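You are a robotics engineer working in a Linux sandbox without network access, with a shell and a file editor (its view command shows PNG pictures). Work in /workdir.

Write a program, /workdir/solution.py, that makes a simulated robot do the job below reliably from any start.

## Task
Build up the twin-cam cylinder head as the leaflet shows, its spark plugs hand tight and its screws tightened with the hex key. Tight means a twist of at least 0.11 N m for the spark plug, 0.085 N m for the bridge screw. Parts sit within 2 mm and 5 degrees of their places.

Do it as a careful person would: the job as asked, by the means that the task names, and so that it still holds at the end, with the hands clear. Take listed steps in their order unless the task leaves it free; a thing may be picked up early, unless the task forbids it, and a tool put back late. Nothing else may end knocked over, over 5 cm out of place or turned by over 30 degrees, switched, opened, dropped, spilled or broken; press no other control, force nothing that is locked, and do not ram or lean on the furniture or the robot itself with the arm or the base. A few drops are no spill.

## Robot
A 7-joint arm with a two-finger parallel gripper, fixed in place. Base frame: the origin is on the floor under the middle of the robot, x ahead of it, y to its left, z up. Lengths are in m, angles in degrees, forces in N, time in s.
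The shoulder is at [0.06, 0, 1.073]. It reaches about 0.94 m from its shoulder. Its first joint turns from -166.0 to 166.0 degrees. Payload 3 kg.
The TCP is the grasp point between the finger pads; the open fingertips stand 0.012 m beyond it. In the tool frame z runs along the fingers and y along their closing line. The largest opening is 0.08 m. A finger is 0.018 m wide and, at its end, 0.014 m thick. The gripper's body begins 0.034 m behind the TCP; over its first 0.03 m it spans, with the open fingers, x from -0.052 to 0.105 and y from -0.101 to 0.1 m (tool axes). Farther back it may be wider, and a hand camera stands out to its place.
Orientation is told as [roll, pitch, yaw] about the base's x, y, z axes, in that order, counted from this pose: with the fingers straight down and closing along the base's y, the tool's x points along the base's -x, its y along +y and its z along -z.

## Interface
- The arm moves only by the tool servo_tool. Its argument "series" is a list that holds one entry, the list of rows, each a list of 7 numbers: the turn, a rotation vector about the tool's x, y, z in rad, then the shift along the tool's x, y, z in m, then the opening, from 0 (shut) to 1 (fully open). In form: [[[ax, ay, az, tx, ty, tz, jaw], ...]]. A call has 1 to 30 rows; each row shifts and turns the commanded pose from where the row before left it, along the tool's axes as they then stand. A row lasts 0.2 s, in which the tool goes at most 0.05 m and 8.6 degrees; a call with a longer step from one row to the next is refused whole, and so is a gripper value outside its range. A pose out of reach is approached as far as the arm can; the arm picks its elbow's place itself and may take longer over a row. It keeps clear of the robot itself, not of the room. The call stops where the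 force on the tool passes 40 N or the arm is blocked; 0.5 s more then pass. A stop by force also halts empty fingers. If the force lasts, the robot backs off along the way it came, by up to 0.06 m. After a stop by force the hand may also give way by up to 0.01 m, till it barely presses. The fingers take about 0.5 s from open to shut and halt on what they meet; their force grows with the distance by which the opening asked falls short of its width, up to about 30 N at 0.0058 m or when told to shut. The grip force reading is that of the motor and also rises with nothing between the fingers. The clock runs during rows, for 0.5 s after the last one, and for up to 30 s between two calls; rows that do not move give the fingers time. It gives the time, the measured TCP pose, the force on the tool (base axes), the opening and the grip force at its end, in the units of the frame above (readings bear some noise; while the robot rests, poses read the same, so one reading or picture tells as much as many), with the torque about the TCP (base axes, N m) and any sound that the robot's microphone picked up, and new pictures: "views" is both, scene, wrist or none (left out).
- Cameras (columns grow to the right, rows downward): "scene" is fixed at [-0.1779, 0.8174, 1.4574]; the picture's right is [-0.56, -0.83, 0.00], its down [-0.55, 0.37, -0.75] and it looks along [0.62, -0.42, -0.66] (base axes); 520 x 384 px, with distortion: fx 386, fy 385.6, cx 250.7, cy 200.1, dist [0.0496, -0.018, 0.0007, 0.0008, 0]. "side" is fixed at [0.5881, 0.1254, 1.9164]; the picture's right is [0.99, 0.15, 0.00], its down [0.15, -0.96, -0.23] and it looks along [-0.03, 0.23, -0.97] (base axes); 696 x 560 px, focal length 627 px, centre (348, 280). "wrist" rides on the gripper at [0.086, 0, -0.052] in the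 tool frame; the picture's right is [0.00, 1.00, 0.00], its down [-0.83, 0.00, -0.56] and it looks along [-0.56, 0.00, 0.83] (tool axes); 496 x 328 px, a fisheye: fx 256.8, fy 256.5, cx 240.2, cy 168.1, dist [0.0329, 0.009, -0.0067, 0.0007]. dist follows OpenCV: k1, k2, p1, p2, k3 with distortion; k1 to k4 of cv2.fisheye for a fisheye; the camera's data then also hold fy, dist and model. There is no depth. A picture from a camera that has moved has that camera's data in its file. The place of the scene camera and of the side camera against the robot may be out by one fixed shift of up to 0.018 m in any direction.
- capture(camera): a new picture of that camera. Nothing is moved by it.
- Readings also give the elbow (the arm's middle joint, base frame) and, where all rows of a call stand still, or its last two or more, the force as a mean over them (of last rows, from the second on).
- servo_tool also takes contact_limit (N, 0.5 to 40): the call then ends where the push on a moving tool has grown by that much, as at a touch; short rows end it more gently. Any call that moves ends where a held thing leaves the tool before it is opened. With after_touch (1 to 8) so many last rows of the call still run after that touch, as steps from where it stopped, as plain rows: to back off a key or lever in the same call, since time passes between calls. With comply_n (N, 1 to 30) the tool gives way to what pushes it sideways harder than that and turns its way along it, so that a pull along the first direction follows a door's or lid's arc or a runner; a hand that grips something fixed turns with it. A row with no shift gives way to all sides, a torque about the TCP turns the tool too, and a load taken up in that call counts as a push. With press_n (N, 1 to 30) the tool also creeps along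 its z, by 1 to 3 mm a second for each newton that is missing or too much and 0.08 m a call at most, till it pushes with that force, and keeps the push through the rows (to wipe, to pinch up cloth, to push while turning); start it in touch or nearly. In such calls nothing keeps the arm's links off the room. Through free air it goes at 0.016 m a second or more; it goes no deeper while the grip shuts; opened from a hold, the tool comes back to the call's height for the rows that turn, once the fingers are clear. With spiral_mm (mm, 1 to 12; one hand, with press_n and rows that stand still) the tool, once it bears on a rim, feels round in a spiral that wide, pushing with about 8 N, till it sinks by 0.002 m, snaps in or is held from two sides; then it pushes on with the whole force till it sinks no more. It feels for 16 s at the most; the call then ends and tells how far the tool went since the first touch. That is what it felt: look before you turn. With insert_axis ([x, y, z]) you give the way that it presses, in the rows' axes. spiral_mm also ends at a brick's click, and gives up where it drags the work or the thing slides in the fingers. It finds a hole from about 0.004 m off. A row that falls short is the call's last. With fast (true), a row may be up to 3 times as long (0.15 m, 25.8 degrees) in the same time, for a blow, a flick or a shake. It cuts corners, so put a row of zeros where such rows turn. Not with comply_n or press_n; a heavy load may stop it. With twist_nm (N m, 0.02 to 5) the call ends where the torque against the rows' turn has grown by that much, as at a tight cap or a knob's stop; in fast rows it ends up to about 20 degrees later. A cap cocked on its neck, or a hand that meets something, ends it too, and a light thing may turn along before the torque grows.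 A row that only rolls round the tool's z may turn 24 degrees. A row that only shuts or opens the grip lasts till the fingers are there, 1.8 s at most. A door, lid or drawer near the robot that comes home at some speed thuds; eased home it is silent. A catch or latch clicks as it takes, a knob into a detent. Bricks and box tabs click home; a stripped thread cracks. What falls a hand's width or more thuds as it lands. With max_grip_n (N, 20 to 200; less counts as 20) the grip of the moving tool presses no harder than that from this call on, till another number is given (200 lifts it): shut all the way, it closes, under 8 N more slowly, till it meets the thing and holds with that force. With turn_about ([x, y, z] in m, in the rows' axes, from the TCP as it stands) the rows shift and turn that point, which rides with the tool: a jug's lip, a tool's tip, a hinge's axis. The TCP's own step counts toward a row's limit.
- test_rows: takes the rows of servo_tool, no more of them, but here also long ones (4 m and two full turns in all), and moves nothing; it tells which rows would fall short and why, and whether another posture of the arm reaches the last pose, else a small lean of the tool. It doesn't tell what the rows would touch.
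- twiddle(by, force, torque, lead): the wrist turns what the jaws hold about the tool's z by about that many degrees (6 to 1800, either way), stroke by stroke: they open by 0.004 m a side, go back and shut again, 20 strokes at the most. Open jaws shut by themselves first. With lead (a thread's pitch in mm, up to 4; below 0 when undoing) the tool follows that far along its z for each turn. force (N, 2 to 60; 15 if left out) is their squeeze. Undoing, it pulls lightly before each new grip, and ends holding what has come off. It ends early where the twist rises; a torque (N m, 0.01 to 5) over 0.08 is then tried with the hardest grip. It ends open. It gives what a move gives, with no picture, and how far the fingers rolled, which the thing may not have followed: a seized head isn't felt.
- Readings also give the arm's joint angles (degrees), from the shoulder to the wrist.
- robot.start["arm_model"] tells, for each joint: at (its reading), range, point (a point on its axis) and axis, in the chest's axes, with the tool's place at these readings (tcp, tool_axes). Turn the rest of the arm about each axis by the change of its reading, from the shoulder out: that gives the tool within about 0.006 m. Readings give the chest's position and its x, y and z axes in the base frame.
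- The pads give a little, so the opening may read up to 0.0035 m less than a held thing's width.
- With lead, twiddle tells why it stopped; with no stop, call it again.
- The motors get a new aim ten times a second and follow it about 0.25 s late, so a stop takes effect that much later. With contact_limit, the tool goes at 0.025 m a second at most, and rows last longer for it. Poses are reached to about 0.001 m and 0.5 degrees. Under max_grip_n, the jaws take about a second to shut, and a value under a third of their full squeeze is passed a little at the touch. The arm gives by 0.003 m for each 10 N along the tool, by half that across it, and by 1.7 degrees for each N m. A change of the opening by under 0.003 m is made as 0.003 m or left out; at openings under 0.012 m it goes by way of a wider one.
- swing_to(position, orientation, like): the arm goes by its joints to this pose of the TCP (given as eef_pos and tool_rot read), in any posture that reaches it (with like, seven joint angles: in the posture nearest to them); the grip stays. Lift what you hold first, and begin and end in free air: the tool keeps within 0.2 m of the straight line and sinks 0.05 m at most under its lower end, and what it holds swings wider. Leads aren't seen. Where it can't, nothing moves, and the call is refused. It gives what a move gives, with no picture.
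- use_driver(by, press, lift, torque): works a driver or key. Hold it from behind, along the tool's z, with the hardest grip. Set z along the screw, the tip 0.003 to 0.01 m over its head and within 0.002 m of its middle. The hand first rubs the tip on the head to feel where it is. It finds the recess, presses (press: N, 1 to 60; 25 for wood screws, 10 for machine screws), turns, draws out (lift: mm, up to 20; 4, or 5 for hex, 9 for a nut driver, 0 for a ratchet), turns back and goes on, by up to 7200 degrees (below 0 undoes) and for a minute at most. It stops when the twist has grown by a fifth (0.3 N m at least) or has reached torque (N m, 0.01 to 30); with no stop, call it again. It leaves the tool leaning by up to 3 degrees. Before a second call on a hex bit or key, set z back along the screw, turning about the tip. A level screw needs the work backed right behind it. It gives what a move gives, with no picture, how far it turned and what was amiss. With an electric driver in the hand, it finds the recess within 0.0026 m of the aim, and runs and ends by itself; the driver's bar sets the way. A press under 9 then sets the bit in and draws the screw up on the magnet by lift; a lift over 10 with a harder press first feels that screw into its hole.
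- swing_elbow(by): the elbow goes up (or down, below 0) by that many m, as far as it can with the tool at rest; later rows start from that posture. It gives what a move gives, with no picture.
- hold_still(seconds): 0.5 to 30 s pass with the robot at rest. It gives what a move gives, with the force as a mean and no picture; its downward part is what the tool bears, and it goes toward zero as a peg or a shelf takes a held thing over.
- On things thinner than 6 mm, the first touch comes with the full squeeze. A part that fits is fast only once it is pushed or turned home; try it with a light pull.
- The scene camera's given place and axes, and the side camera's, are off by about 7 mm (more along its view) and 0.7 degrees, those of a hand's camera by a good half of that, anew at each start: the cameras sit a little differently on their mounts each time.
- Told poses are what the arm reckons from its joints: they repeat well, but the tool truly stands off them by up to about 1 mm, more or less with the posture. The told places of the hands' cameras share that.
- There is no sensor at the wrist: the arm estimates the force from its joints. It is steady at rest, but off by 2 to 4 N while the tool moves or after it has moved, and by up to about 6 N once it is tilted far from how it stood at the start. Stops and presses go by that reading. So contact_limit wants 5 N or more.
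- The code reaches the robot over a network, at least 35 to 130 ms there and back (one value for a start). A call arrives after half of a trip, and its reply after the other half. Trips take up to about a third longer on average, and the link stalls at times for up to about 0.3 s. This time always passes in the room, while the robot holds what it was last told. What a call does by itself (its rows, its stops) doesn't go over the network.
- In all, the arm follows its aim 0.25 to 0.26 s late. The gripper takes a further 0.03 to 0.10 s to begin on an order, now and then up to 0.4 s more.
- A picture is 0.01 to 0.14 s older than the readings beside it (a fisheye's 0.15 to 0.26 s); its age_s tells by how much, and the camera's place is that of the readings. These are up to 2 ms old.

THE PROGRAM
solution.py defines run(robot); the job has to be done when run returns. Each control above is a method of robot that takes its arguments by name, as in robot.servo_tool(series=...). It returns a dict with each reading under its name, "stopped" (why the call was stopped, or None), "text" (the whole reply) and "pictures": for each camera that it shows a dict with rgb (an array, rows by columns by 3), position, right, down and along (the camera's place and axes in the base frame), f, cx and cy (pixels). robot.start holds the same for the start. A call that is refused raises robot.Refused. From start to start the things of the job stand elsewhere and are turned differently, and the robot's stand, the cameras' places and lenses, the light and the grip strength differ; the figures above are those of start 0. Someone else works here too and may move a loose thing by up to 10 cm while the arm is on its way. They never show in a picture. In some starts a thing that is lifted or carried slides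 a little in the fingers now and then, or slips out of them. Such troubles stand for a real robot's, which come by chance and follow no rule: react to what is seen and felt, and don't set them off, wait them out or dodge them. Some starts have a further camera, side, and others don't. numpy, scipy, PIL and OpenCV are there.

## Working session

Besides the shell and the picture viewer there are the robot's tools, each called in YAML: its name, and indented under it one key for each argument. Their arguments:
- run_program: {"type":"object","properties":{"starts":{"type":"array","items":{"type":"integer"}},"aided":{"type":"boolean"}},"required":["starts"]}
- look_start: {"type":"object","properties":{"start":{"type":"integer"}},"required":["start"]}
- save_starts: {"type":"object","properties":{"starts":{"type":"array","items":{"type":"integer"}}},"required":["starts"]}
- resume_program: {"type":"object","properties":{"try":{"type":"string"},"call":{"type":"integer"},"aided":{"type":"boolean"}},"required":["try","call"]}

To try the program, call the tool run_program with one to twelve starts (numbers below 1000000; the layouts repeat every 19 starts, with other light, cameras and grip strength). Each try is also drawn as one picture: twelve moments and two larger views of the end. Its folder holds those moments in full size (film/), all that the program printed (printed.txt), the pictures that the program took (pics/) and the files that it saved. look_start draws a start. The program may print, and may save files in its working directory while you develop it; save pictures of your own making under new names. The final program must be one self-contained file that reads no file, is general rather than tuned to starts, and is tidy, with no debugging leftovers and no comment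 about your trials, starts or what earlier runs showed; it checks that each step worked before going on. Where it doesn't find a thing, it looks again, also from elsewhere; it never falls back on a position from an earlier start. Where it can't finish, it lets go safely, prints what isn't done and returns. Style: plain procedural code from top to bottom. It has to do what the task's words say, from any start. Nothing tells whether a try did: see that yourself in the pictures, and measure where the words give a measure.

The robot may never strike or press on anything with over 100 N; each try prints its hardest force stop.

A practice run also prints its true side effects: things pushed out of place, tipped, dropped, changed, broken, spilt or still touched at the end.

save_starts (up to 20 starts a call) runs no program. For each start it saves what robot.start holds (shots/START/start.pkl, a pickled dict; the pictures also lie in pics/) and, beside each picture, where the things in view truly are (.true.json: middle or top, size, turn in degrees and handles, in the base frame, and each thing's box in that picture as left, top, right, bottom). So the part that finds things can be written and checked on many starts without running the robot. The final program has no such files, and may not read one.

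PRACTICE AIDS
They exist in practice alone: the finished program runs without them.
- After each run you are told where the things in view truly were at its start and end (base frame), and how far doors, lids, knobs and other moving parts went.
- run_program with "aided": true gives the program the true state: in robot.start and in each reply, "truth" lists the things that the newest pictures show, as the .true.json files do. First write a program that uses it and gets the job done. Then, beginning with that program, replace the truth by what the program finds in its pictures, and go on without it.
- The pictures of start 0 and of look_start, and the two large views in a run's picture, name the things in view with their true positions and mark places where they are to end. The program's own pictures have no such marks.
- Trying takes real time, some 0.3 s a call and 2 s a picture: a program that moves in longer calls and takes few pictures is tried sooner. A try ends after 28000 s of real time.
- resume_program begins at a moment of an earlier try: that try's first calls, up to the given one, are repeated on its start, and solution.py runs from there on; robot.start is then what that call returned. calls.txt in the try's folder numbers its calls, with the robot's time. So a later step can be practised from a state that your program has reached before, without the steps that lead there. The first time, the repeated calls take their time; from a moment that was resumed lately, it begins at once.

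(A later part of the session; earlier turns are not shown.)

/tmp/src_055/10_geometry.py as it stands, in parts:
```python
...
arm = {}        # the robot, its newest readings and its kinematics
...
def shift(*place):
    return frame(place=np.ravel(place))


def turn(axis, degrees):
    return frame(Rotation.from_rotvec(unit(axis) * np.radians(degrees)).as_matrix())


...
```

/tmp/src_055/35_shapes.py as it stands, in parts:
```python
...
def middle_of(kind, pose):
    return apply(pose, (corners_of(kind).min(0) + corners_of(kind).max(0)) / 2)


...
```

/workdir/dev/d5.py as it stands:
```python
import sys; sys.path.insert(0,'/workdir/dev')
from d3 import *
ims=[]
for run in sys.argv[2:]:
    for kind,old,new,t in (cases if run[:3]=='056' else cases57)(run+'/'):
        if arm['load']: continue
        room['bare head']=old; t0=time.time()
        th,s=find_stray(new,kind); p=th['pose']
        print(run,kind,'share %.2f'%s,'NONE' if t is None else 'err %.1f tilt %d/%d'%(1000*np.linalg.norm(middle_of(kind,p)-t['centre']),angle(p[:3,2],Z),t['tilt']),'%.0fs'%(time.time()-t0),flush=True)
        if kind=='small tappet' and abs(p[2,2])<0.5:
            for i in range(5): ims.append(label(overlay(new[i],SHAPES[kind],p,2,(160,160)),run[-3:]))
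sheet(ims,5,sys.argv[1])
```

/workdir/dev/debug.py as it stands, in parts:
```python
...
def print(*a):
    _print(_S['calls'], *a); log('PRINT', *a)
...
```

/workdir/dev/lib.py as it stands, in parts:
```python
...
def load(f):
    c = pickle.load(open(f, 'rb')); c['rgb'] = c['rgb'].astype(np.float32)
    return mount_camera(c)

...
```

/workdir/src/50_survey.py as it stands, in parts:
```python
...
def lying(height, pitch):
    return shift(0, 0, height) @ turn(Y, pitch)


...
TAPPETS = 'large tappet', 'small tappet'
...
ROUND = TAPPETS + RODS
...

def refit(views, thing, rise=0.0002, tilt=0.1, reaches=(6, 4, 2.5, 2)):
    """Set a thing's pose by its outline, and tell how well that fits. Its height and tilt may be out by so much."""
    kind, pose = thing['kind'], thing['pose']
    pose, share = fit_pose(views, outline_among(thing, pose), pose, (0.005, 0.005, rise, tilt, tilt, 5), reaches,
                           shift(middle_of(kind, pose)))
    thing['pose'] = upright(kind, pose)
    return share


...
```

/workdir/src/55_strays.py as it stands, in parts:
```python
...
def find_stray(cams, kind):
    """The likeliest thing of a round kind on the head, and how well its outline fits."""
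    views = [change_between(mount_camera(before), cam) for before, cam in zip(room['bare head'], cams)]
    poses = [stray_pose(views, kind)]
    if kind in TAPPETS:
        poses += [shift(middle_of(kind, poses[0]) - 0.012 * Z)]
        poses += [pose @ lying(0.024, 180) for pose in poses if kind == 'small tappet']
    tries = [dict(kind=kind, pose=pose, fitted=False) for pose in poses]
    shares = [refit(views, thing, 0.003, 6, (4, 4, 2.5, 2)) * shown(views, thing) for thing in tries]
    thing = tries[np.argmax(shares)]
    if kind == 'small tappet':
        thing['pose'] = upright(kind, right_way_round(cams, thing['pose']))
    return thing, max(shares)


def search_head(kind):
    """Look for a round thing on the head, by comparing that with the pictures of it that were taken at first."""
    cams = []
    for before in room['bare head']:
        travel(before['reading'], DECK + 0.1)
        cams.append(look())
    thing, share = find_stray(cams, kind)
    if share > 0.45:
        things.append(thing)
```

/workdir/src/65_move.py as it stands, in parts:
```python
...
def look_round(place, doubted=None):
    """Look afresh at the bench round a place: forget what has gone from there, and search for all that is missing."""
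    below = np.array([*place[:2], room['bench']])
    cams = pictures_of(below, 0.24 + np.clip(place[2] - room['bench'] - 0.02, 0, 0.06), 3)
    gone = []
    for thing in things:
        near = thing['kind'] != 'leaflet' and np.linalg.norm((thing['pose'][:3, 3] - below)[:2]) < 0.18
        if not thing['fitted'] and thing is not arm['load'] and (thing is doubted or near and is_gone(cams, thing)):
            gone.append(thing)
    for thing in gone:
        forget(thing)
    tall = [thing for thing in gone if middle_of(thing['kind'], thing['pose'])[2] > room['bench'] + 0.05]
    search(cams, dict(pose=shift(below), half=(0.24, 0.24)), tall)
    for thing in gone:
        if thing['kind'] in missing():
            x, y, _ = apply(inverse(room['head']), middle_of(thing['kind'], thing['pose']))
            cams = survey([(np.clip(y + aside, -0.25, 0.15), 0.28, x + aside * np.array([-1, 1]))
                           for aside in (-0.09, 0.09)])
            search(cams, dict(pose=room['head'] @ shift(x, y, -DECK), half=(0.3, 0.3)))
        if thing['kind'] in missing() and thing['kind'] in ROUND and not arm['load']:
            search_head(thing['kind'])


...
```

View /workdir/runs/059_start266/film.png

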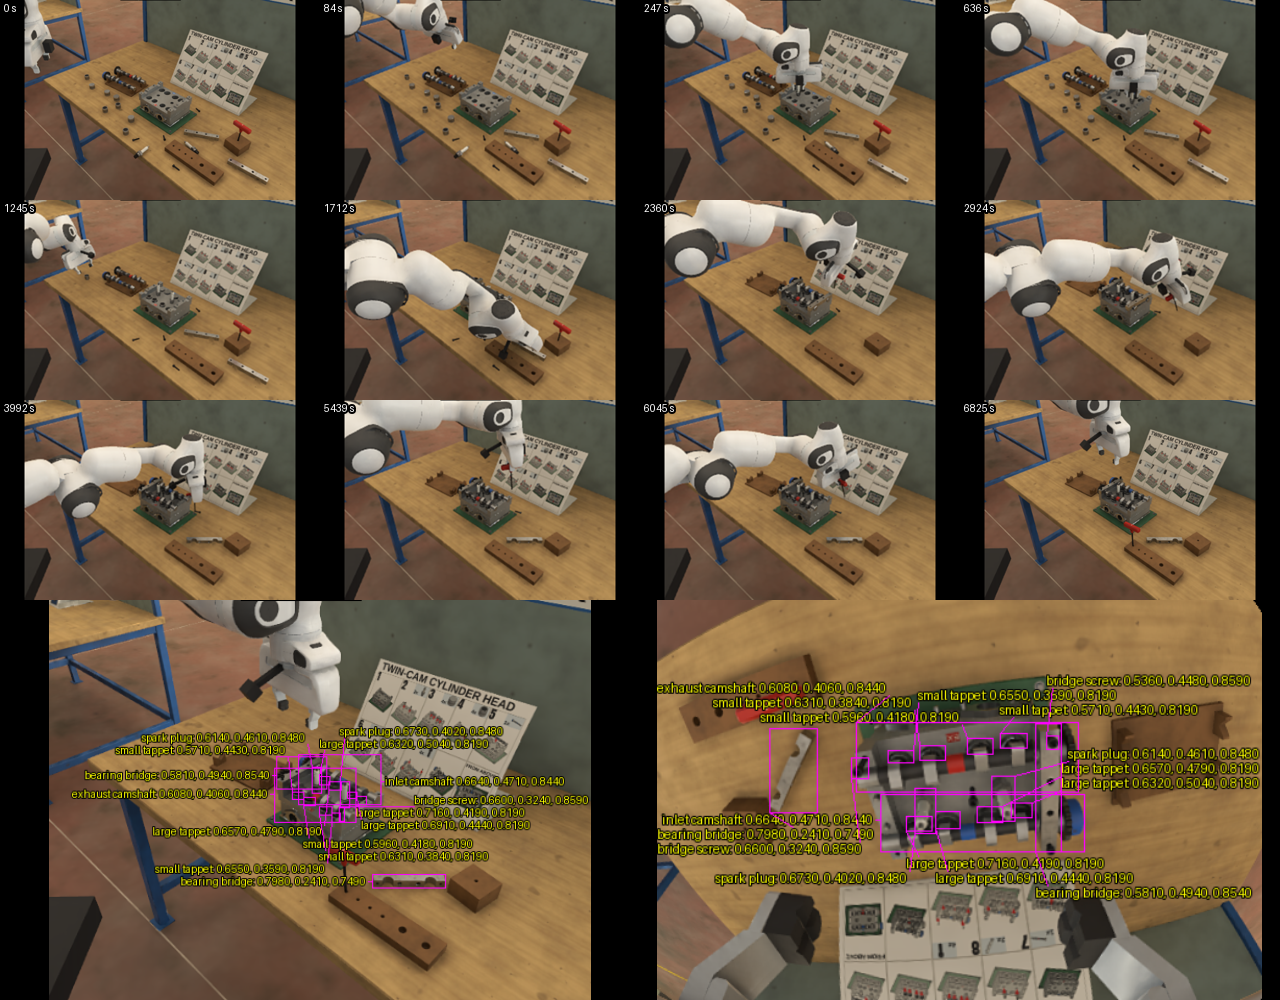

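```bash
cd /workdir; python3 - <<'E'
import pickle,glob,numpy as np
last=None
for f in sorted(glob.glob('runs/059_start266/c[0-9]*.pkl')):
    n=int(f[-8:-4])
    if n<860 or n>1250: continue
    t=pickle.load(open(f,'rb'))[2]
    b=[tuple(np.round(x['centre'],2)) for x in t if x['name']=='bearing bridge' and x['centre'][0]>0.62]
    if b and b!=last: print(n,b); last=b
E
sed -n 1000,2935p runs/059_start266/log.txt | grep -E "plan_stroke|FOUND|\* |lower" | cut -c1-215 | tail -75
```

```text
861 [(np.float64(0.7), np.float64(0.36), np.float64(0.86))]
994 [(np.float64(0.8), np.float64(0.24), np.float64(0.75))]
 755  2198            lower -> -0.0002495 <353.9 35.6 33.5|0.09 0.50 -0.86> off [-0.5 -0.8 -0.2] F [-0.6  0.2  1. ]
 764  2214              lower -> -0.0004567 <237.7 -145.8 31.1|0.47 0.12 -0.87> off [-0.5 -0.2 -0.5] F [-0.5 -0.8  1.2]
 778  2251            lower -> -0.0006507 <253.3 -139.7 29.5|-0.14 -0.05 -0.99> off [ 0.4 -0.1 -0.7] F [0.1 0.2 0.8]
 782  2259        plan_stroke -> {gain=0.01234 thing=screw<87.4 129.7 -79.3|0.93 -0.35 0.10> tools=[<113.7 89.4 17.1|-0.18 0.29 -0.94> <133.0 94.6 17.1|-0.18 0.29 -0.94>] step=<-143.0 -753.1 -822.2|0.00 0.00 1.00>} 
 784  2281          * servo_tool <114.5 87.9 23.4|-0.18 0.29 -0.94> F [ 2.1  1.7 -0.5] stopped in row 9: force changed by as much as was asked; the commanded pose now lies on the row's line, as far along as the tool
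 785  2282          * servo_tool <114.5 88.9 20.4|-0.18 0.29 -0.94> F [1.7 1.5 1.5] stopped in row 5: force changed by as much as was asked; the commanded pose now lies on the row's line, as far along as the tool go
 785  2282        lower -> 0.003248 <114.5 88.9 20.4|-0.18 0.29 -0.94> off [ 0.3 -0.9  3.2] F [1.7 1.5 1.5]
 792  2300              FOUND screw<87.5 129.8 -79.4|0.93 -0.35 0.10> TRUE-me [-0.3 -0.1 -0.4] tilt 84 me 84.0
 803  2335        plan_stroke -> {gain=0.01016 thing=screw<87.5 129.8 -79.4|0.93 -0.35 0.10> tools=[<129.2 70.5 8.6|-0.26 0.43 -0.86> <137.6 78.9 8.6|-0.26 0.43 -0.86>] step=<-144.6 -754.3 -822.2|0.00 0.00 1.00>} 
 806  2366        lower -> 0.0007741 <129.3 70.0 9.4|-0.26 0.43 -0.87> off [-0.2 -0.5  0.8] F [-1.6  0.1  0.5]
 814  2382              FOUND screw<90.0 129.8 -79.4|0.98 -0.16 0.10> TRUE-me [-0.   0.4 -0.5] tilt 84 me 84.0
 825  2417        plan_stroke -> {gain=0.04551 thing=screw<90.0 129.8 -79.4|0.98 -0.16 0.10> tools=[<102.8 107.7 16.1|-0.17 0.30 -0.94> <138.1 72.3 16.1|-0.17 0.30 -0.94>] step=<-124.7 -782.0 -822.2|0.00 0.00 1.00>}
 828  2438        lower -> 0.0006059 <102.3 107.7 16.7|-0.18 0.30 -0.94> off [-0.3  0.4  0.6] F [-0.9 -0.7 -0.6]
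 829  2441        * servo_tool <112.0 100.7 16.9|-0.17 0.30 -0.94> F [ 0.9  1.2 -0.6] stopped in row 10: force changed by as much as was asked; the commanded pose now lies on the row's line, as far along as the tool
 836  2457              FOUND screw<90.4 126.8 -79.4|0.99 -0.06 0.10> TRUE-me [ 0.1 -0.2 -0.4] tilt 84 me 84.0
 848  2501        plan_stroke -> {gain=0.01722 thing=screw<90.4 126.8 -79.4|0.99 -0.06 0.10> tools=[<114.0 106.7 16.7|-0.17 0.31 -0.93> <133.8 86.9 16.7|-0.17 0.31 -0.93>] step=<-141.7 -776.2 -822.2|0.00 0.00 1.00>}
 850  2525        lower -> 0.0004208 <114.3 106.4 17.1|-0.18 0.31 -0.93> off [-0.  -0.5  0.4] F [-1.  -0.3  3.6]
 858  2548              FOUND screw<95.0 104.2 -79.4|0.98 -0.17 0.10> TRUE-me [-0.   0.  -0.4] tilt 84 me 84.0
 870  2592        plan_stroke -> {gain=0.05495 thing=screw<95.0 104.2 -79.4|0.98 -0.17 0.10> tools=[<142.7 59.6 16.7|-0.17 0.31 -0.93> <142.7 75.6 16.7|-0.17 0.31 -0.93>] step=<-151.2 -757.0 -822.2|0.00 0.00 1.00>} 
 872  2625        lower -> 0.0003311 <142.6 58.3 17.0|-0.17 0.32 -0.93> off [-0.9 -0.8  0.3] F [-0.7 -1.   2.7]
 880  2648              FOUND screw<94.7 105.0 -79.4|0.97 0.22 0.10> TRUE-me [ 0.4  0.3 -0.4] tilt 84 me 84.0
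 892  2693        plan_stroke -> {gain=0.007295 thing=screw<94.7 105.0 -79.4|0.97 0.22 0.10> tools=[<132.3 70.2 15.7|-0.18 0.28 -0.94> <136.3 77.2 15.7|-0.18 0.28 -0.94>] step=<-148.4 -756.7 -822.2|0.00 0.00 1.00>} 
 895  2731        lower -> 0.0009011 <132.7 69.6 16.6|-0.18 0.27 -0.94> off [-0.2 -0.7  0.9] F [0.2 0.8 1.5]
 903  2748              FOUND screw<95.0 106.1 -79.5|0.94 0.31 0.10> TRUE-me [-0.2 -0.  -0.3] tilt 84 me 84.0
 915  2794        plan_stroke -> {gain=0.01375 thing=screw<95.0 106.1 -79.5|0.94 0.31 0.10> tools=[<88.6 97.5 20.5|0.06 0.18 -0.98> <133.0 85.6 20.5|0.06 0.18 -0.98>] step=<-122.6 -775.4 -822.2|0.00 0.00 1.00>} 
 918  2819        lower -> 0.001738 <89.7 97.7 22.3|0.06 0.19 -0.98> off [ 0.9 -0.6  1.7] F [ 1.  -0.2  5.8]
 919  2821        * servo_tool <91.7 97.5 22.6|0.06 0.18 -0.98> F [-0.8  0.6  3.4] stopped in row 8: force changed by as much as was asked; the commanded pose now lies on the row's line, as far along as the tool got
 927  2843              FOUND screw<95.0 106.4 -79.5|0.95 0.31 0.10> TRUE-me [-0.2 -0.2 -0.3] tilt 84 me 84.0
 939  2888        plan_stroke -> {gain=0.01097 thing=screw<95.0 106.4 -79.5|0.95 0.31 0.10> tools=[<88.8 97.8 20.5|0.06 0.18 -0.98> <133.2 85.9 20.5|0.06 0.18 -0.98>] step=<-123.1 -775.2 -822.2|0.00 0.00 1.00>} 
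 942  2914        lower -> 0.002542 <88.9 97.7 23.1|0.06 0.18 -0.98> off [-0.  -0.2  2.5] F [0.2 0.1 6. ]
 943  2917        * servo_tool <92.5 97.7 22.5|0.05 0.18 -0.98> F [-0.2  0.7  2.6] stopped in row 8: force changed by as much as was asked; the commanded pose now lies on the row's line, as far along as the tool got
 951  2938              FOUND screw<95.1 106.3 -79.4|0.95 0.31 0.10> TRUE-me [-0.3 -0.1 -0.5] tilt 84 me 84.0
 963  2984        plan_stroke -> {gain=0.009144 thing=screw<95.1 106.3 -79.4|0.95 0.31 0.10> tools=[<88.9 97.8 20.8|0.06 0.18 -0.98> <133.3 85.9 20.8|0.06 0.18 -0.98>] step=<-122.9 -775.3 -822.2|0.00 0.00 1.00>} 
 965  3011        lower -> 0.001429 <89.1 96.9 22.2|0.06 0.18 -0.98> off [-0.5 -0.8  1.4] F [ 0.5 -0.5  5.4]
 966  3013        * servo_tool <91.3 96.9 22.9|0.06 0.18 -0.98> F [ 0.1 -0.2  2.1] stopped in row 7: force changed by as much as was asked; the commanded pose now lies on the row's line, as far along as the tool got
 974  3035              FOUND screw<95.1 106.1 -79.4|0.95 0.31 0.10> TRUE-me [-0.3  0.1 -0.4] tilt 84 me 84.0
 986  3079        plan_stroke -> {gain=0.007824 thing=screw<95.1 106.1 -79.4|0.95 0.31 0.10> tools=[<89.0 97.8 20.8|0.06 0.18 -0.98> <133.4 85.9 20.8|0.06 0.18 -0.98>] step=<-122.8 -775.3 -822.2|0.00 0.00 1.00>} 
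 989  3107        lower -> 0.001217 <89.3 98.4 22.0|0.06 0.18 -0.98> off [0.7 0.2 1.2] F [ 0.7 -0.4  6.4]
 990  3109        * servo_tool <91.9 97.1 22.7|0.06 0.18 -0.98> F [0.2 1.1 2.3] stopped in row 7: force changed by as much as was asked; the commanded pose now lies on the row's line, as far along as the tool got
 998  3131              FOUND screw<95.2 106.3 -79.4|0.95 0.31 0.10> TRUE-me [-0.4 -0.1 -0.4] tilt 84 me 84.0
1010  3176        plan_stroke -> {gain=0.006954 thing=screw<95.2 106.3 -79.4|0.95 0.31 0.10> tools=[<89.3 98.0 20.8|0.06 0.18 -0.98> <133.7 86.1 20.8|0.06 0.18 -0.98>] step=<-123.0 -775.3 -822.2|0.00 0.00 1.00>} 
1012  3205        lower -> 0.0008219 <89.5 97.7 21.6|0.05 0.18 -0.98> off [-0.1 -0.4  0.8] F [-1.  -0.6  3.5]
1013  3207        * servo_tool <91.5 97.1 21.6|0.05 0.18 -0.98> F [-1.9  0.4  2.5] stopped in row 7: force changed by as much as was asked; the commanded pose now lies on the row's line, as far along as the tool got
1021  3229              FOUND screw<95.1 106.3 -79.3|0.95 0.31 0.10> TRUE-me [-0.3 -0.1 -0.5] tilt 84 me 84.0
1033  3274        plan_stroke -> {gain=0.006135 thing=screw<95.1 106.3 -79.3|0.95 0.31 0.10> tools=[<89.4 98.0 20.9|0.06 0.18 -0.98> <133.8 86.1 20.9|0.06 0.18 -0.98>] step=<-123.0 -775.3 -822.2|0.00 0.00 1.00>} 
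1035  3303        lower -> 0.0005216 <89.6 97.0 21.4|0.06 0.18 -0.98> off [-0.6 -0.8  0.5] F [-0.9 -1.4  3.5]
1036  3305        * servo_tool <91.8 97.5 21.8|0.06 0.18 -0.98> F [-0.4 -0.3  1.4] stopped in row 7: force changed by as much as was asked; the commanded pose now lies on the row's line, as far along as the tool got
1044  3327              FOUND screw<95.2 106.1 -79.5|0.95 0.31 0.10> TRUE-me [-0.4  0.  -0.4] tilt 84 me 84.0
1056  3372        plan_stroke -> {gain=0.005519 thing=screw<95.2 106.1 -79.5|0.95 0.31 0.10> tools=[<89.6 97.9 20.8|0.06 0.18 -0.98> <134.0 86.0 20.8|0.06 0.18 -0.98>] step=<-122.9 -775.4 -822.2|0.00 0.00 1.00>} 
1058  3401        lower -> 0.0007854 <89.8 98.1 21.6|0.05 0.18 -0.98> off [0.3 0.  0.8] F [-1.  -0.7  3.5]
1059  3403        * servo_tool <92.4 98.0 21.8|0.05 0.18 -0.98> F [0.  0.3 2.2] stopped in row 7: force changed by as much as was asked; the commanded pose now lies on the row's line, as far along as the tool got
1067  3426              FOUND screw<95.1 106.2 -79.4|0.95 0.31 0.10> TRUE-me [-0.3 -0.1 -0.4] tilt 84 me 84.0
1079  3470        plan_stroke -> {gain=0.004991 thing=screw<95.1 106.2 -79.4|0.95 0.31 0.10> tools=[<89.7 98.1 20.8|0.06 0.18 -0.98> <134.1 86.2 20.8|0.06 0.18 -0.98>] step=<-122.9 -775.3 -822.2|0.00 0.00 1.00>} 
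1081  3500        lower -> 0.0008671 <89.3 98.1 21.7|0.06 0.18 -0.98> off [-0.2  0.2  0.9] F [ 0.1 -1.4  2.3]
1082  3502        * servo_tool <92.1 98.0 21.8|0.06 0.18 -0.98> F [-0.4  1.1  1.4] stopped in row 7: force changed by as much as was asked; the commanded pose now lies on the row's line, as far along as the tool got
1090  3525              FOUND screw<95.2 106.1 -79.4|0.95 0.31 0.10> TRUE-me [-0.4  0.1 -0.4] tilt 84 me 84.0
1102  3572        plan_stroke -> {gain=0.004604 thing=screw<95.2 106.1 -79.4|0.95 0.31 0.10> tools=[<89.8 98.0 20.8|0.06 0.18 -0.98> <134.3 86.1 20.8|0.06 0.18 -0.98>] step=<-122.9 -775.3 -822.2|0.00 0.00 1.00>} 
1104  3604        lower -> 0.0006341 <90.8 98.4 21.5|0.06 0.18 -0.98> off [ 0.9 -0.3  0.6] F [-0.3 -0.8  2.2]
1105  3606        * servo_tool <92.3 98.2 21.6|0.06 0.18 -0.98> F [-1.4  2.9  0.9] stopped in row 7: force changed by as much as was asked; the commanded pose now lies on the row's line, as far along as the tool got
1113  3628              FOUND screw<95.4 106.3 -79.4|0.95 0.31 0.10> TRUE-me [-0.6 -0.1 -0.4] tilt 84 me 84.0
1131  3681              lower -> 0.001212 <177.6 -144.6 30.5|-0.02 0.00 -1.00> off [0.7 0.3 1.2] F [-2.1 -1.1  4.8]
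1139  3701        plan_stroke -> {gain=0.003862 thing=screw<95.4 106.3 -79.4|0.95 0.31 0.10> tools=[<131.0 93.2 18.9|-0.17 0.30 -0.94> <138.1 86.2 18.9|-0.17 0.30 -0.94>] step=<-147.6 -761.5 -822.2|0.00 0.00 1.00>} 
1144  3740            lower -> 4.101e-05 <165.9 -147.9 30.9|0.14 0.04 -0.99> off [ 0.2 -0.1  0. ] F [-1.5 -1.3  1.4]
```

```bash
cd /workdir; sed -n 62,184p src/75_drag.py
```

```text
    """For each spot, the best of these values less the tolls on the way to it."""
    for n in range(160):
        neighbours = cv2.getStructuringElement((cv2.MORPH_CROSS, cv2.MORPH_RECT)[n % 2], (3, 3))
        value = np.maximum(value, cv2.dilate(value, neighbours) - toll)
    return value


def prospects(thing, to_go):
    """As a function of places: how easily a thing can be slid from there to a spot where the hand can take it."""
    kind, maps, places, gap = thing['kind'], surroundings(thing), apply(room['head'], SPOTS), gaps(thing, 0.001)
    rest = max(STOCK[kind][1][kind in CAMS:], key=lambda rest: rest[2, :3] @ thing['pose'][2, :3])
    flat = turn(Z, heading((thing['pose'] @ inverse(rest))[:3, 0])) @ rest
    toll = 0.005 * (3 + 3 * (gap < 0.03) + 8 * (gap < 0.013) + 22 * (gap < 0.006) + 30 * (gap == 0)
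                    + 600 * np.clip(radius(places) - 0.87, 0, 1) + 30 * (inward(places) < 0))
    away = np.linalg.norm((places - middle_of(kind, thing['pose']))[..., :2], axis=2)
    ease, value = carried_over(-9.0 * (away > 0.005), toll), np.full(gap.shape, -8.0)
    cells = 6 * np.argwhere(((inward(places) > 0.02) & (away > 0.04))[::6, ::6])
    for cell in sorted(map(tuple, cells), key=lambda cell: -ease[cell]):
        if ease[cell] < (value + ease).max():
            break
        pose = shift(places[cell]) @ flat
        if headroom(maps[8], pose[None], surface_of(kind))[0] > -0.003:
            value[cell] = max(-8, -0.05 * (grip_costs(kind, pose, (FIT, CARRY), maps)[0] + to_go).min())
    value = np.float32(carried_over(value, toll) + 9)
    return lambda places: sample(value, (apply(inverse(room['head']), places) - SPOTS[0, 0])[..., :2] / 0.005)


def shaft_is_clear(tips, turns, among):
    """Whether the key's shaft is clear of these things, for rows of places of its tip, each with a turn of the key."""
    ring = np.array([(*point, 0.1) for point in [(0, 0), *circle(0.0036, 6)]])
    origins = tips[:, :, None] + (ring @ turns.transpose(0, 2, 1))[:, None]
    clear = np.ones(tips.shape[:2], bool)
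    for thing in among:
        if np.linalg.norm(thing['pose'][:3, 3] - tips[0, 0]) < 0.14 + size_of(thing['kind']) / 2:
            ways = -turns[:, None, None, :, 2] @ thing['pose'][:3, :3]
            clear &= cast(SHAPES[thing['kind']], apply(inverse(thing['pose']), origins), ways)[0].min(2) > 0.1
    return clear


def walls_round(thing):
    """As a function of places: how far they are from what would stop a sliding thing, and the way that leads off it."""
    level, to_map = relief(0, thing)
    free = level < apply(thing['pose'], corners_of(thing['kind']))[:, 2].min() - room['bench'] + 0.004
    gap = np.subtract(*(cv2.distanceTransform(np.uint8(side), cv2.DIST_L2, 5) for side in (free, ~free)))
    field = np.float32(np.dstack([gap / 1000, unit(np.dstack(np.gradient(gap))) @ to_map[:2, :2]]))
    return lambda at: np.split(sample(field, 1000 * (at @ to_map[:2, :2].T + to_map[:2, 3])[..., ::-1]), [1], -1)


def pushed_ends(thing, tips):
    """Where the two ends of a thing are, step by step, as the key's tip goes along each of these level paths."""
    middle, size, yaw = cv2.minAreaRect(np.float32(apply(thing['pose'], corners_of(thing['kind']))[:, :2]))
    thick, walls = 0.35 * min(size), walls_round(thing)
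    along = turn(Z, yaw + 90 * (size[1] > size[0]))[:2, 0] * (max(size) / 2 - thick)
    ends, trail, step = np.tile([middle - along, middle + along], (len(tips), 1, 1)), [], tips[:, 1] - tips[:, 0]
    nearest, jammed = np.minimum(walls(ends)[0], thick), False
    for tip in tips.transpose(1, 0, 2):
        axis = ends[:, 1] - ends[:, 0]
        at = np.clip(((tip - ends[:, 0]) * axis).sum(1) / (axis ** 2).sum(1), 0, 1)[:, None]
        away = ends[:, 0] + at * axis - tip
        depth = np.maximum(0, thick + 0.0026 - np.linalg.norm(away, axis=1, keepdims=True))
        rub = step - unit(away) * (step * unit(away)).sum(1, keepdims=True)
        push = unit(away) * depth + unit(rub) * np.minimum(np.linalg.norm(rub, axis=1, keepdims=True), 0.4 * depth)
        jammed = jammed | (depth > 0.0035)
        ends = ends + (push * ~jammed)[:, None] * (np.stack([1 - at, at], 1) / ((1 - at) ** 2 + at ** 2)[:, None])
        gap, off_wall = walls(ends)
        ends = ends + off_wall * np.maximum(0, nearest - gap)
        ends = ends.mean(1, keepdims=True) + unit(ends[:, 1:] - ends[:, :1]) * np.linalg.norm(along) * [[-1], [1]]
        trail.append(ends)
    return np.stack(trail, 1)


def plan_stroke(thing, value, held):
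    """The best way to push a thing a little toward a better place with the tip of the key, which is held so."""
    kind, maps, best = thing['kind'], surroundings(loose('key')[0]), dict(gain=0.003)
    middle, levels = middle_of(kind, thing['pose']), apply(thing['pose'], corners_of(kind))[:, 2]
    others = [other for other in things if other is not thing and other['kind'] != 'key']
    ways, reach = circle(1, 24) @ room['head'][:2, :2].T, size_of(kind) / 2
    offsets, lengths = np.linspace(-reach, reach, 17), np.arange(-reach - 0.02, 0.03, 0.002)
    asides = (ways[:, ::-1] * [-1, 1])[:, None, None] * offsets[:, None, None]
    paths = (middle[:2] + ways[:, None, None] * lengths[:, None] + asides).reshape(-1, len(lengths), 2)
    ends = np.pad(pushed_ends(thing, paths), [(0, 0)] * 3 + [(0, 1)])
    values = (0.5 * value(ends.mean(2)) + 0.5 * value(ends).mean(2)).reshape(len(ways), len(offsets), -1)
    gains = values - values[..., :1]
    # The tip may pass a little to either side: a sure gain counts more than a likely one.
    sure, likely = minimum_filter1d(gains, 3, axis=1), uniform_filter1d(gains, 3, axis=1)
    gains = np.maximum(sure, 0.2 * likely).reshape(len(paths), -1)
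    paths = np.pad(paths, [(0, 0), (0, 0), (0, 1)], constant_values=levels.min() + 0.0015)
    slants = [(yaw, lean, 0) for lean in (0, 10, 20, 30, 42) for yaw in range(0, 360, 45 if lean else 360)]
    slants += [(180, lean, share * np.ptp(levels) - 0.003)        # at arm's length, the key hooks over a thing's top
               for lean, share in ((35, 0.5), (45, 0.5), (52, 0.3), (40, 0.75), (50, 0.75))]
    turns = np.array([(turn(Z, azimuth(middle) + yaw) @ turn(Y, lean))[:3, :3] for yaw, lean, _ in slants])
    rises = np.array([max(height, 0) + 0.0026 * np.sin(np.radians(lean)) for _, lean, height in slants])
    spins = np.array([turn(Z, spin) @ shift(-TIP) @ inverse(held) for spin in range(0, 360, 30)])
    for i in np.argsort(-gains.max(1)):
        if gains[i].max() < 1.2 * best['gain']:
            break
        tips = paths[i] + rises[:, None, None] * Z
        free, off_it, strokes = shaft_is_clear(tips, turns, others), shaft_is_clear(tips, turns, [thing]), []
        for n in range(len(turns)):
            first = off_it[n].argmin() - 2
            room_for = np.append(free[n, first:], False).argmin()
            if first >= 0 and room_for > 3 and gains[i, first:first + room_for].max() > 1.2 * best['gain']:
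                last = first + gains[i, first:first + room_for].argmax()
                strokes += [(last, [frame(turns[n], tips[n, j]) @ spin for j in (first, last)]) for spin in spins]
        if strokes:
            tools = np.array([stroke[1] for stroke in strokes]).reshape(-1, 4, 4)
            costs = tool_costs(tools, np.full(len(tools), 0.0165), maps)
            for lift in (0, 0.01, 0.02, 0.03):      # the key comes and goes along its shaft
                keys = tools @ held @ shift(0, 0, lift)
                costs[headroom(maps[4], keys, SHAPES['key'][0]['corners']) < 0.003] = np.inf
                costs[headroom(maps[1], keys @ inverse(held), fingers(0.0185)) < 0.001] = np.inf
            nets = gains[i, [stroke[0] for stroke in strokes]] / (1 + costs.reshape(-1, 2).max(1) / 20)
            if nets.max() > best['gain']:
                last, tools = strokes[nets.argmax()]
                best = dict(gain=nets.max(), thing=thing, tools=tools, step=shift((ends[i, last] - ends[i, 0]).mean(0)))
    return best


def best_stroke(kind, to_go, held):
    plans = [plan_stroke(thing, prospects(thing, to_go), held) for thing in loose(kind)]
    return max(plans, key=lambda plan: plan['gain'])
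```

```bash
cd /workdir; python3 - <<'E'
import pickle,glob,numpy as np
last=None
for f in sorted(glob.glob('runs/059_start266/c[0-9]*.pkl')):
    n=int(f[-8:-4])
    if n<612 or n>1000: continue
    t=pickle.load(open(f,'rb'))[2]
    b=[str(np.round(x['centre'],3))+' tilt %s'%x.get('tilt') for x in t if x['name']=='bearing bridge' and x['centre'][0]>0.62]
    if b and (b!=last or n>960): print(n,b); last=b
E
awk '$1>=784 && $1<=792 || $1>=849 && $1<=861 || $1>=974 && $1<=995' runs/059_start266/all.txt | grep -E "servo|swing" | cut -c1-190
```

```text
616 ['[0.706 0.369 0.854] tilt 0']
832 ['[0.701 0.36  0.864] tilt 0']
854 ['[0.695 0.36  0.864] tilt 0']
899 ['[0.695 0.362 0.864] tilt 0']
923 ['[0.697 0.36  0.864] tilt 0']
947 ['[0.698 0.358 0.864] tilt 0']
963 ['[0.698 0.358 0.864] tilt 0']
970 ['[0.701 0.355 0.864] tilt 0']
972 ['[0.701 0.355 0.864] tilt 0']
974 ['[0.701 0.355 0.864] tilt 0']
977 ['[0.701 0.355 0.864] tilt 0']
979 ['[0.701 0.355 0.864] tilt 0']
981 ['[0.701 0.355 0.864] tilt 0']
983 ['[0.701 0.355 0.864] tilt 0']
986 ['[0.701 0.355 0.864] tilt 0']
994 ['[0.798 0.241 0.749] tilt 90']
996 ['[0.798 0.241 0.749] tilt 90']
998 ['[0.798 0.241 0.749] tilt 90']
784 servo_tool 2280.7 <114.5 87.9 23.4|-0.18 0.29 -0.94> rot [ 10.6 -17.   44.5] F [ 2.1  1.7 -0.5] T [-0.09, 0.19, 0.08] open 17.0 g 26.0 J [ 29  67  -3  49  23  53 -31] {'contact_limit': 6
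785 servo_tool 2282.4 <114.5 88.9 20.4|-0.18 0.29 -0.94> rot [ 10.6 -16.9  44.8] F [1.7 1.5 1.5] T [0.01, 0.14, 0.13] open 17.0 g 26.1 J [ 29  68  -3  47  23  54 -31] {'contact_limit': 6} 5 
786 servo_tool 2283.1 <120.1 78.8 47.7|-0.18 0.29 -0.94> rot [ 10.6 -16.9  44.8] F [3.8 2.6 0.4] T [-0.13, 0.29, 0.18] open 17.0 g 25.9 J [ 28  62  -3  54  23  53 -32] {} 1 
787 servo_tool 2289.4 <165.1 107.7 81.2|0.09 0.34 -0.94> rot [   0.1   20.3 -149. ] F [-1.1  0.  -0.1] T [0.01, 0.08, 0.19] open 17.0 g 26.4 J [  21   69   13   40  -13   52 -181] {} 27 
788 servo_tool 2290.4 <164.7 107.7 80.4|0.09 0.34 -0.94> rot [   0.1   20.3 -149. ] F [-0.8  0.  -0.2] T [0.02, 0.09, 0.18] open 17.0 g 26.4 J [  21   69   13   40  -13   52 -181] {'views': 
789 servo_tool 2294.3 <138.7 47.2 69.6|0.00 -0.01 -1.00> rot [  0.3   0.2 121.6] F [-0.5 -1.4 -0.2] T [-0.02, 0.02, 0.28] open 17.0 g 26.1 J [ 26  68   3  37  -3  76 -94] {} 16 
790 servo_tool 2295.3 <138.8 47.1 69.3|0.00 -0.01 -1.00> rot [  0.3   0.2 121.1] F [-0.3 -0.8  0.1] T [-0.02, 0.09, 0.24] open 17.0 g 26.1 J [ 26  68   3  37  -3  76 -93] {'views': 'wrist'} 
791 servo_tool 2299.5 <154.9 66.7 73.2|0.14 0.56 -0.82> rot [   0.    35.1 -149. ] F [0.  0.8 0.7] T [-0.06, 0.39, 0.22] open 17.0 g 25.6 J [  15   52   14   81  -18   14 -174] {} 17 
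792 servo_tool 2300.4 <155.1 66.7 73.2|0.14 0.56 -0.82> rot [   0.    35.1 -149. ] F [0.1 0.8 0.8] T [-0.06, 0.39, 0.23] open 17.0 g 25.7 J [  15   52   14   81  -18   14 -174] {'views': 'wr
849 servo_tool 2521.6 <119.7 98.5 46.2|-0.17 0.32 -0.93> rot [ 10.1 -18.6  44.2] F [-1.6  0.9  0.1] T [-0.08, -0.23, 0.26] open 17.0 g 25.6 J [ 35  70 -18  43  38  57 -33] {} 17 
850 servo_tool 2524.6 <114.3 106.4 17.1|-0.18 0.31 -0.93> rot [ 10.2 -18.6  44.6] F [-1.  -0.3  3.6] T [-0.06, 0.07, 0.37] open 17.0 g 26.3 J [ 32  79 -17  30  36  60 -30] {'contact_limit': 
851 servo_tool 2528.0 <133.6 86.3 17.1|-0.18 0.31 -0.93> rot [ 10.3 -18.4  44.6] F [0.9 1.2 2.7] T [0.01, 0.26, 0.32] open 17.0 g 25.5 J [ 34  70 -16  47  38  54 -37] {'contact_limit': 15} 1
852 servo_tool 2528.9 <138.7 78.0 43.6|-0.17 0.31 -0.93> rot [ 10.1 -18.5  44.7] F [-1.1 -0.9  0.3] T [-0.01, -0.05, 0.33] open 17.0 g 25.9 J [ 34  64 -17  53  38  54 -38] {} 1 
853 servo_tool 2535.3 <176.4 91.5 79.2|0.09 0.33 -0.94> rot [  -0.1   20.2 -150.5] F [-0.9 -1.   0.3] T [0.0, 0.25, 0.14] open 17.0 g 25.9 J [  28   63   -4   51    7   46 -187] {} 27 
854 servo_tool 2536.3 <176.4 91.5 79.0|0.09 0.33 -0.94> rot [  -0.1   20.2 -150.5] F [-0.7 -1.4 -0.1] T [0.07, 0.24, 0.2] open 17.0 g 25.8 J [  28   63   -4   51    7   46 -187] {'views': 'w
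855 servo_tool 2540.2 <148.4 31.5 69.8|0.00 -0.00 -1.00> rot [  0.1   0.3 120.5] F [ 0.1  0.2 -0.5] T [-0.11, 0.21, 0.31] open 17.0 g 25.6 J [  36   62  -19   50   18   70 -100] {} 16 
856 servo_tool 2541.2 <148.4 31.6 69.8|0.00 -0.00 -1.00> rot [  0.1   0.3 120.6] F [ 0.1  0.2 -0.4] T [-0.1, 0.2, 0.31] open 17.0 g 26.7 J [  36   62  -19   50   18   70 -100] {'views': 'wri
857 servo_tool 2547.4 <64.0 133.6 83.7|0.09 0.33 -0.94> rot [ 19.8   0.1 -60.1] F [ 0.1 -0.7  1.1] T [0.02, 0.27, 0.27] open 17.0 g 26.7 J [ 46  73 -34  37  35  56  85] {} 27 
858 servo_tool 2548.4 <63.9 133.6 83.9|0.09 0.33 -0.94> rot [ 19.8   0.1 -60. ] F [ 0.  -0.6  1.1] T [0.02, 0.27, 0.26] open 17.0 g 26.2 J [ 46  73 -34  37  35  56  85] {'views': 'wrist'} 2 
859 servo_tool 2562.9 <212.8 12.2 102.7|0.23 0.45 -0.86> rot [-25.8  17.1 139.4] F [-0.5 -0.4  0.2] T [0.17, 0.15, 0.19] open 17.0 g 25.9 J [  27   42   -7   89    6   18 -125] {} 30 
860 servo_tool 2565.3 <182.4 -15.4 112.7|0.22 0.52 -0.83> rot [  -0.2   34.2 -158.4] F [ 0.9 -0.2  0.4] T [0.01, 0.06, 0.23] open 17.0 g 26.2 J [  17   35    5  102  -12    9 -170] {} 9 
861 servo_tool 2566.2 <182.4 -15.5 112.6|0.22 0.52 -0.83> rot [  -0.3   34.2 -158.5] F [ 1.  -0.2  0.4] T [0.01, 0.08, 0.22] open 17.0 g 26.2 J [  17   35    5  102  -12    9 -170] {'views':
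974 servo_tool 3034.6 <87.4 121.9 83.3|0.10 0.33 -0.94> rot [ 20.   -0.3 -61.8] F [-0.9  0.3  0.6] T [-0.01, 0.01, 0.41] open 17.0 g 25.6 J [36 65 -7 47  5 48 92] {'views': 'wrist'} 2 
975 servo_tool 3048.2 <195.4 15.3 108.0|0.20 0.47 -0.86> rot [-27.5  14.5 137.4] F [-0.9 -0.6 -0.3] T [0.08, 0.03, 0.29] open 17.0 g 26.3 J [ -1  46  28  88 -42  23 -92] {} 30 
976 servo_tool 3050.8 <203.7 -29.5 113.0|0.23 0.51 -0.83> rot [  -0.6   34.  -160.3] F [-0.7 -0.9  1.8] T [0.09, 0.15, 0.23] open 17.0 g 26.6 J [ -12   42   35   98  -57   18 -141] {} 10 
977 servo_tool 3051.8 <204.2 -29.6 113.5|0.23 0.51 -0.83> rot [  -0.7   34.  -160.4] F [-0.5  0.   1.2] T [-0.01, 0.15, 0.18] open 17.0 g 26.4 J [ -12   42   35   98  -57   18 -141] {'views'
978 servo_tool 3054.4 <32.9 -33.7 173.2|0.12 0.54 -0.83> rot [   0.6   33.8 -146.6] F [0.5 0.3 0.1] T [0.18, 0.18, 0.21] open 17.0 g 26.2 J [ -12   29   45  112  -54   19 -142] {} 9 
979 servo_tool 3055.4 <33.0 -33.7 173.1|0.12 0.54 -0.83> rot [   0.6   33.8 -146.6] F [0.4 0.3 0.1] T [0.18, 0.18, 0.21] open 17.0 g 26.2 J [ -12   29   45  112  -54   19 -142] {'views': 'wr
980 servo_tool 3057.7 <28.7 82.3 113.9|0.09 0.55 -0.83> rot [  -0.1   34.  -145. ] F [ 0.  -0.5  0. ] T [0.16, -0.01, 0.23] open 17.0 g 25.8 J [   5   52   38   83  -56   26 -147] {} 7 
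981 servo_tool 3058.7 <28.6 82.2 114.1|0.09 0.55 -0.83> rot [  -0.1   34.  -145. ] F [ 0.  -0.4 -0.1] T [0.15, -0.02, 0.23] open 17.0 g 25.4 J [   5   52   38   83  -56   26 -147] {'views': 
982 servo_tool 3061.2 <179.3 40.3 114.3|0.20 0.52 -0.83> rot [  -0.1   33.9 -156. ] F [-0.8  0.1  0.3] T [0.0, 0.22, 0.28] open 17.0 g 25.8 J [  -5   51   36   84  -54   25 -148] {} 8 
983 servo_tool 3062.2 <179.4 40.4 114.1|0.20 0.52 -0.83> rot [  -0.1   33.9 -156. ] F [-0.7  0.   0.3] T [0.0, 0.24, 0.28] open 17.0 g 25.9 J [  -5   51   36   83  -54   25 -148] {'views': '
984 servo_tool 3075.6 <117.1 11.3 218.8|0.12 0.06 -0.99> rot [-3.2 -7.1  7. ] F [-0.9 -1.2 -0.3] T [0.13, 0.08, 0.21] open 17.0 g 26.0 J [ 22  40  11  67 -14  69  28] {} 30 
985 servo_tool 3077.9 <55.9 -0.3 263.8|0.00 0.00 -1.00> rot [  0.1  -0.1 -45. ] F [ 0.2  0.1 -0.4] T [-0.14, 0.17, 0.29] open 17.0 g 26.3 J [28 37  6 63 -4 80 79] {} 9 
986 servo_tool 3078.9 <56.2 -0.3 263.4|0.00 0.00 -1.00> rot [  0.1  -0.1 -45. ] F [ 0.3  0.1 -0.5] T [-0.14, 0.19, 0.3] open 17.0 g 25.8 J [28 37  6 63 -4 80 79] {'views': 'wrist'} 2 
987 servo_tool 3103.2 <88.2 92.9 49.7|0.06 0.18 -0.98> rot [  4.9 -10.1   0.4] F [-0.8 -1.5  0.8] T [0.1, 0.0, 0.24] open 17.0 g 25.8 J [ 27  65   9  48 -11  56  35] {} 12 
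988 servo_tool 3106.2 <89.1 97.7 23.4|0.06 0.18 -0.98> rot [  4.7 -10.1   0.4] F [-0.9 -1.4  3.8] T [-0.21, 0.07, 0.28] open 17.0 g 26.1 J [ 28  71   9  41 -11  57  34] {'contact_limit': 6} 
989 servo_tool 3107.2 <89.3 98.4 22.0|0.06 0.18 -0.98> rot [  4.6 -10.    0.6] F [ 0.7 -0.4  6.4] T [-0.31, 0.13, 0.38] open 17.0 g 25.8 J [ 28  72   9  40 -11  58  34] {'contact_limit': 6} 
990 servo_tool 3109.2 <91.9 97.1 22.7|0.06 0.18 -0.98> rot [ 4.8 -9.9  0.2] F [0.2 1.1 2.3] T [-0.18, 0.1, 0.25] open 17.0 g 25.7 J [ 28  72   9  40 -11  58  34] {'contact_limit': 15} 23 sto
991 servo_tool 3110.2 <91.0 91.9 51.4|0.06 0.18 -0.98> rot [ 4.9 -9.9  0.1] F [-0.6 -0.2  0.5] T [-0.14, 0.09, 0.11] open 17.0 g 26.0 J [ 27  65   9  48 -11  57  34] {} 1 
992 servo_tool 3117.0 <194.2 77.1 78.4|0.09 0.32 -0.94> rot [  -2.4   19.5 -157.6] F [-0.4 -0.3  1.5] T [-0.04, 0.2, 0.23] open 17.0 g 25.5 J [   6   66   36   53  -37   50 -166] {} 30 
993 servo_tool 3118.0 <198.4 76.4 78.9|0.10 0.33 -0.94> rot [  -0.2   20.2 -151.7] F [-1.3  0.6  0.1] T [-0.05, -0.05, 0.35] open 17.0 g 26.4 J [   5   66   36   54  -38   49 -171] {} 2 
994 servo_tool 3119.0 <198.3 76.4 78.9|0.10 0.33 -0.94> rot [  -0.2   20.2 -151.7] F [-1.3  0.5  0.1] T [-0.04, -0.07, 0.35] open 17.0 g 26.3 J [   5   66   36   54  -38   49 -171] {'views':
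995 servo_tool 3122.9 <168.8 16.2 69.9|0.00 -0.00 -1.00> rot [  0.2   0.1 118.6] F [-1.1  0.2  1.1] T [-0.05, 0.01, 0.2] open 17.0 g 26.5 J [ 10  60  26  55 -24  70 -85] {} 16 
```

```bash
cd /workdir; python3 - <<'E'
def sub(f,a,b):
    s=open(f).read(); assert s.count(a)==1,(f,a,s.count(a)); open(f,'w').write(s.replace(a,b))
sub('src/65_move.py',"thing['kind'] in ROUND and not arm['load']:","thing['kind'] in ('plug', *TAPPETS) and not arm['load']:")
f='src/55_strays.py'
sub(f,"""        poses += [shift(middle_of(kind, poses[0]) - 0.012 * Z)]
        poses += [pose @ lying(0.024, 180) for pose in poses if kind == 'small tappet']
""","""        ways = [turn(Y, 0), turn(Y, 180)] + [turn(Z, yaw) @ turn(Y, 90) for yaw in range(0, 360, 20)]
        poses += [shift(middle_of(kind, poses[0])) @ way @ shift(-0.012 * Z) for way in ways]
""")
sub(f,"(4, 4, 2.5, 2))","(6, 4, 2.5, 2))")
sub(f,"0.003, 6, (6, 4, 2.5, 2))","0.003, 6)")
sub(f,"share > 0.45","share > 0.5")
sub(f,"Look for a round thing on the head, by comparing that with the pictures of it that were taken at first.","Look for a plug or a tappet on the head, by comparing that with the pictures of it that were taken at first.")
E
awk 'length>120' src/*; cd dev; export OMP_NUM_THREADS=1 OPENBLAS_NUM_THREADS=1; sed -i "s/if arm\['load'\]: continue/if arm['load'] or kind=='screw': continue/" d5.py
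(timeout 330 python3 d5.py /tmp/a.png 059_start{261,273,260,266} > /tmp/o59 2>&1 & timeout 330 python3 d5.py /tmp/b.png 057_start{266,267} 056_start{261,264,265} > /tmp/o57 2>&1; wait); cat /tmp/o59 /tmp/o57
```

```text
059_start261 large tappet share 0.16 NONE 8s
059_start261 small tappet share 0.75 err 0.3 tilt 1/0 9s
059_start261 small tappet share 0.18 NONE 9s
059_start261 small tappet share 0.43 err 3.6 tilt 92/90 9s
059_start273 large tappet share 0.41 NONE 8s
059_start273 small tappet share 0.81 err 0.4 tilt 1/0 9s
059_start273 small tappet share 0.19 NONE 10s
059_start273 small tappet share 0.74 err 0.8 tilt 89/90 9s
059_start260 plug share 0.79 err 0.6 tilt 90/91 5s
059_start260 large tappet share 0.27 NONE 8s
059_start260 small tappet share 0.70 err 0.9 tilt 177/180 9s
059_start260 small tappet share 0.68 err 1.5 tilt 178/180 9s
059_start260 small tappet share 0.22 NONE 9s
059_start260 small tappet share 0.85 err 0.7 tilt 0/0 10s
059_start266 plug share 0.83 err 0.7 tilt 90/91 5s
059_start266 large tappet share 0.22 NONE 8s
059_start266 small tappet share 0.75 err 1.0 tilt 1/0 10s
059_start266 small tappet share 0.14 NONE 9s
059_start266 small tappet share 0.67 err 0.9 tilt 90/90 10s
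057_start266 plug share 0.75 err 1.6 tilt 0/0 5s
057_start266 plug share 0.85 err 1.3 tilt 90/91 5s
057_start266 large tappet share 0.69 err 1.0 tilt 1/0 8s
057_start266 large tappet share 0.70 err 1.0 tilt 65/66 8s
057_start266 small tappet share 0.68 err 0.7 tilt 177/180 9s
057_start267 plug share 0.86 err 0.2 tilt 90/91 5s
057_start267 large tappet share 0.60 err 1.0 tilt 1/0 8s
057_start267 large tappet share 0.62 err 0.5 tilt 1/0 8s
057_start267 small tappet share 0.69 err 0.3 tilt 0/0 9s
057_start267 small tappet share 0.69 err 0.5 tilt 89/90 9s
056_start261 plug share 0.70 err 0.9 tilt 0/0 4s
056_start261 large tappet share 0.58 err 1.0 tilt 1/0 7s
056_start261 small tappet share 0.29 err 6.4 tilt 90/90 8s
056_start261 large tappet share 0.65 err 0.8 tilt 2/0 7s
056_start261 plug share 0.83 err 0.7 tilt 90/91 5s
056_start264 plug share 0.71 err 1.3 tilt 0/0 5s
056_start264 large tappet share 0.29 err 44.3 tilt 2/0 8s
056_start264 small tappet share 0.35 err 9.2 tilt 12/0 9s
056_start264 large tappet share 0.59 err 0.7 tilt 177/0 8s
056_start264 plug share 0.82 err 1.1 tilt 0/0 5s
056_start265 plug share 0.89 err 0.8 tilt 90/90 5s
056_start265 large tappet share 0.71 err 0.9 tilt 1/0 8s
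056_start265 small tappet share 0.65 err 0.6 tilt 90/91 9s
056_start265 large tappet share 0.33 err 53.3 tilt 8/116 8s
056_start265 plug share 0.79 err 0.2 tilt 89/90 5s
```

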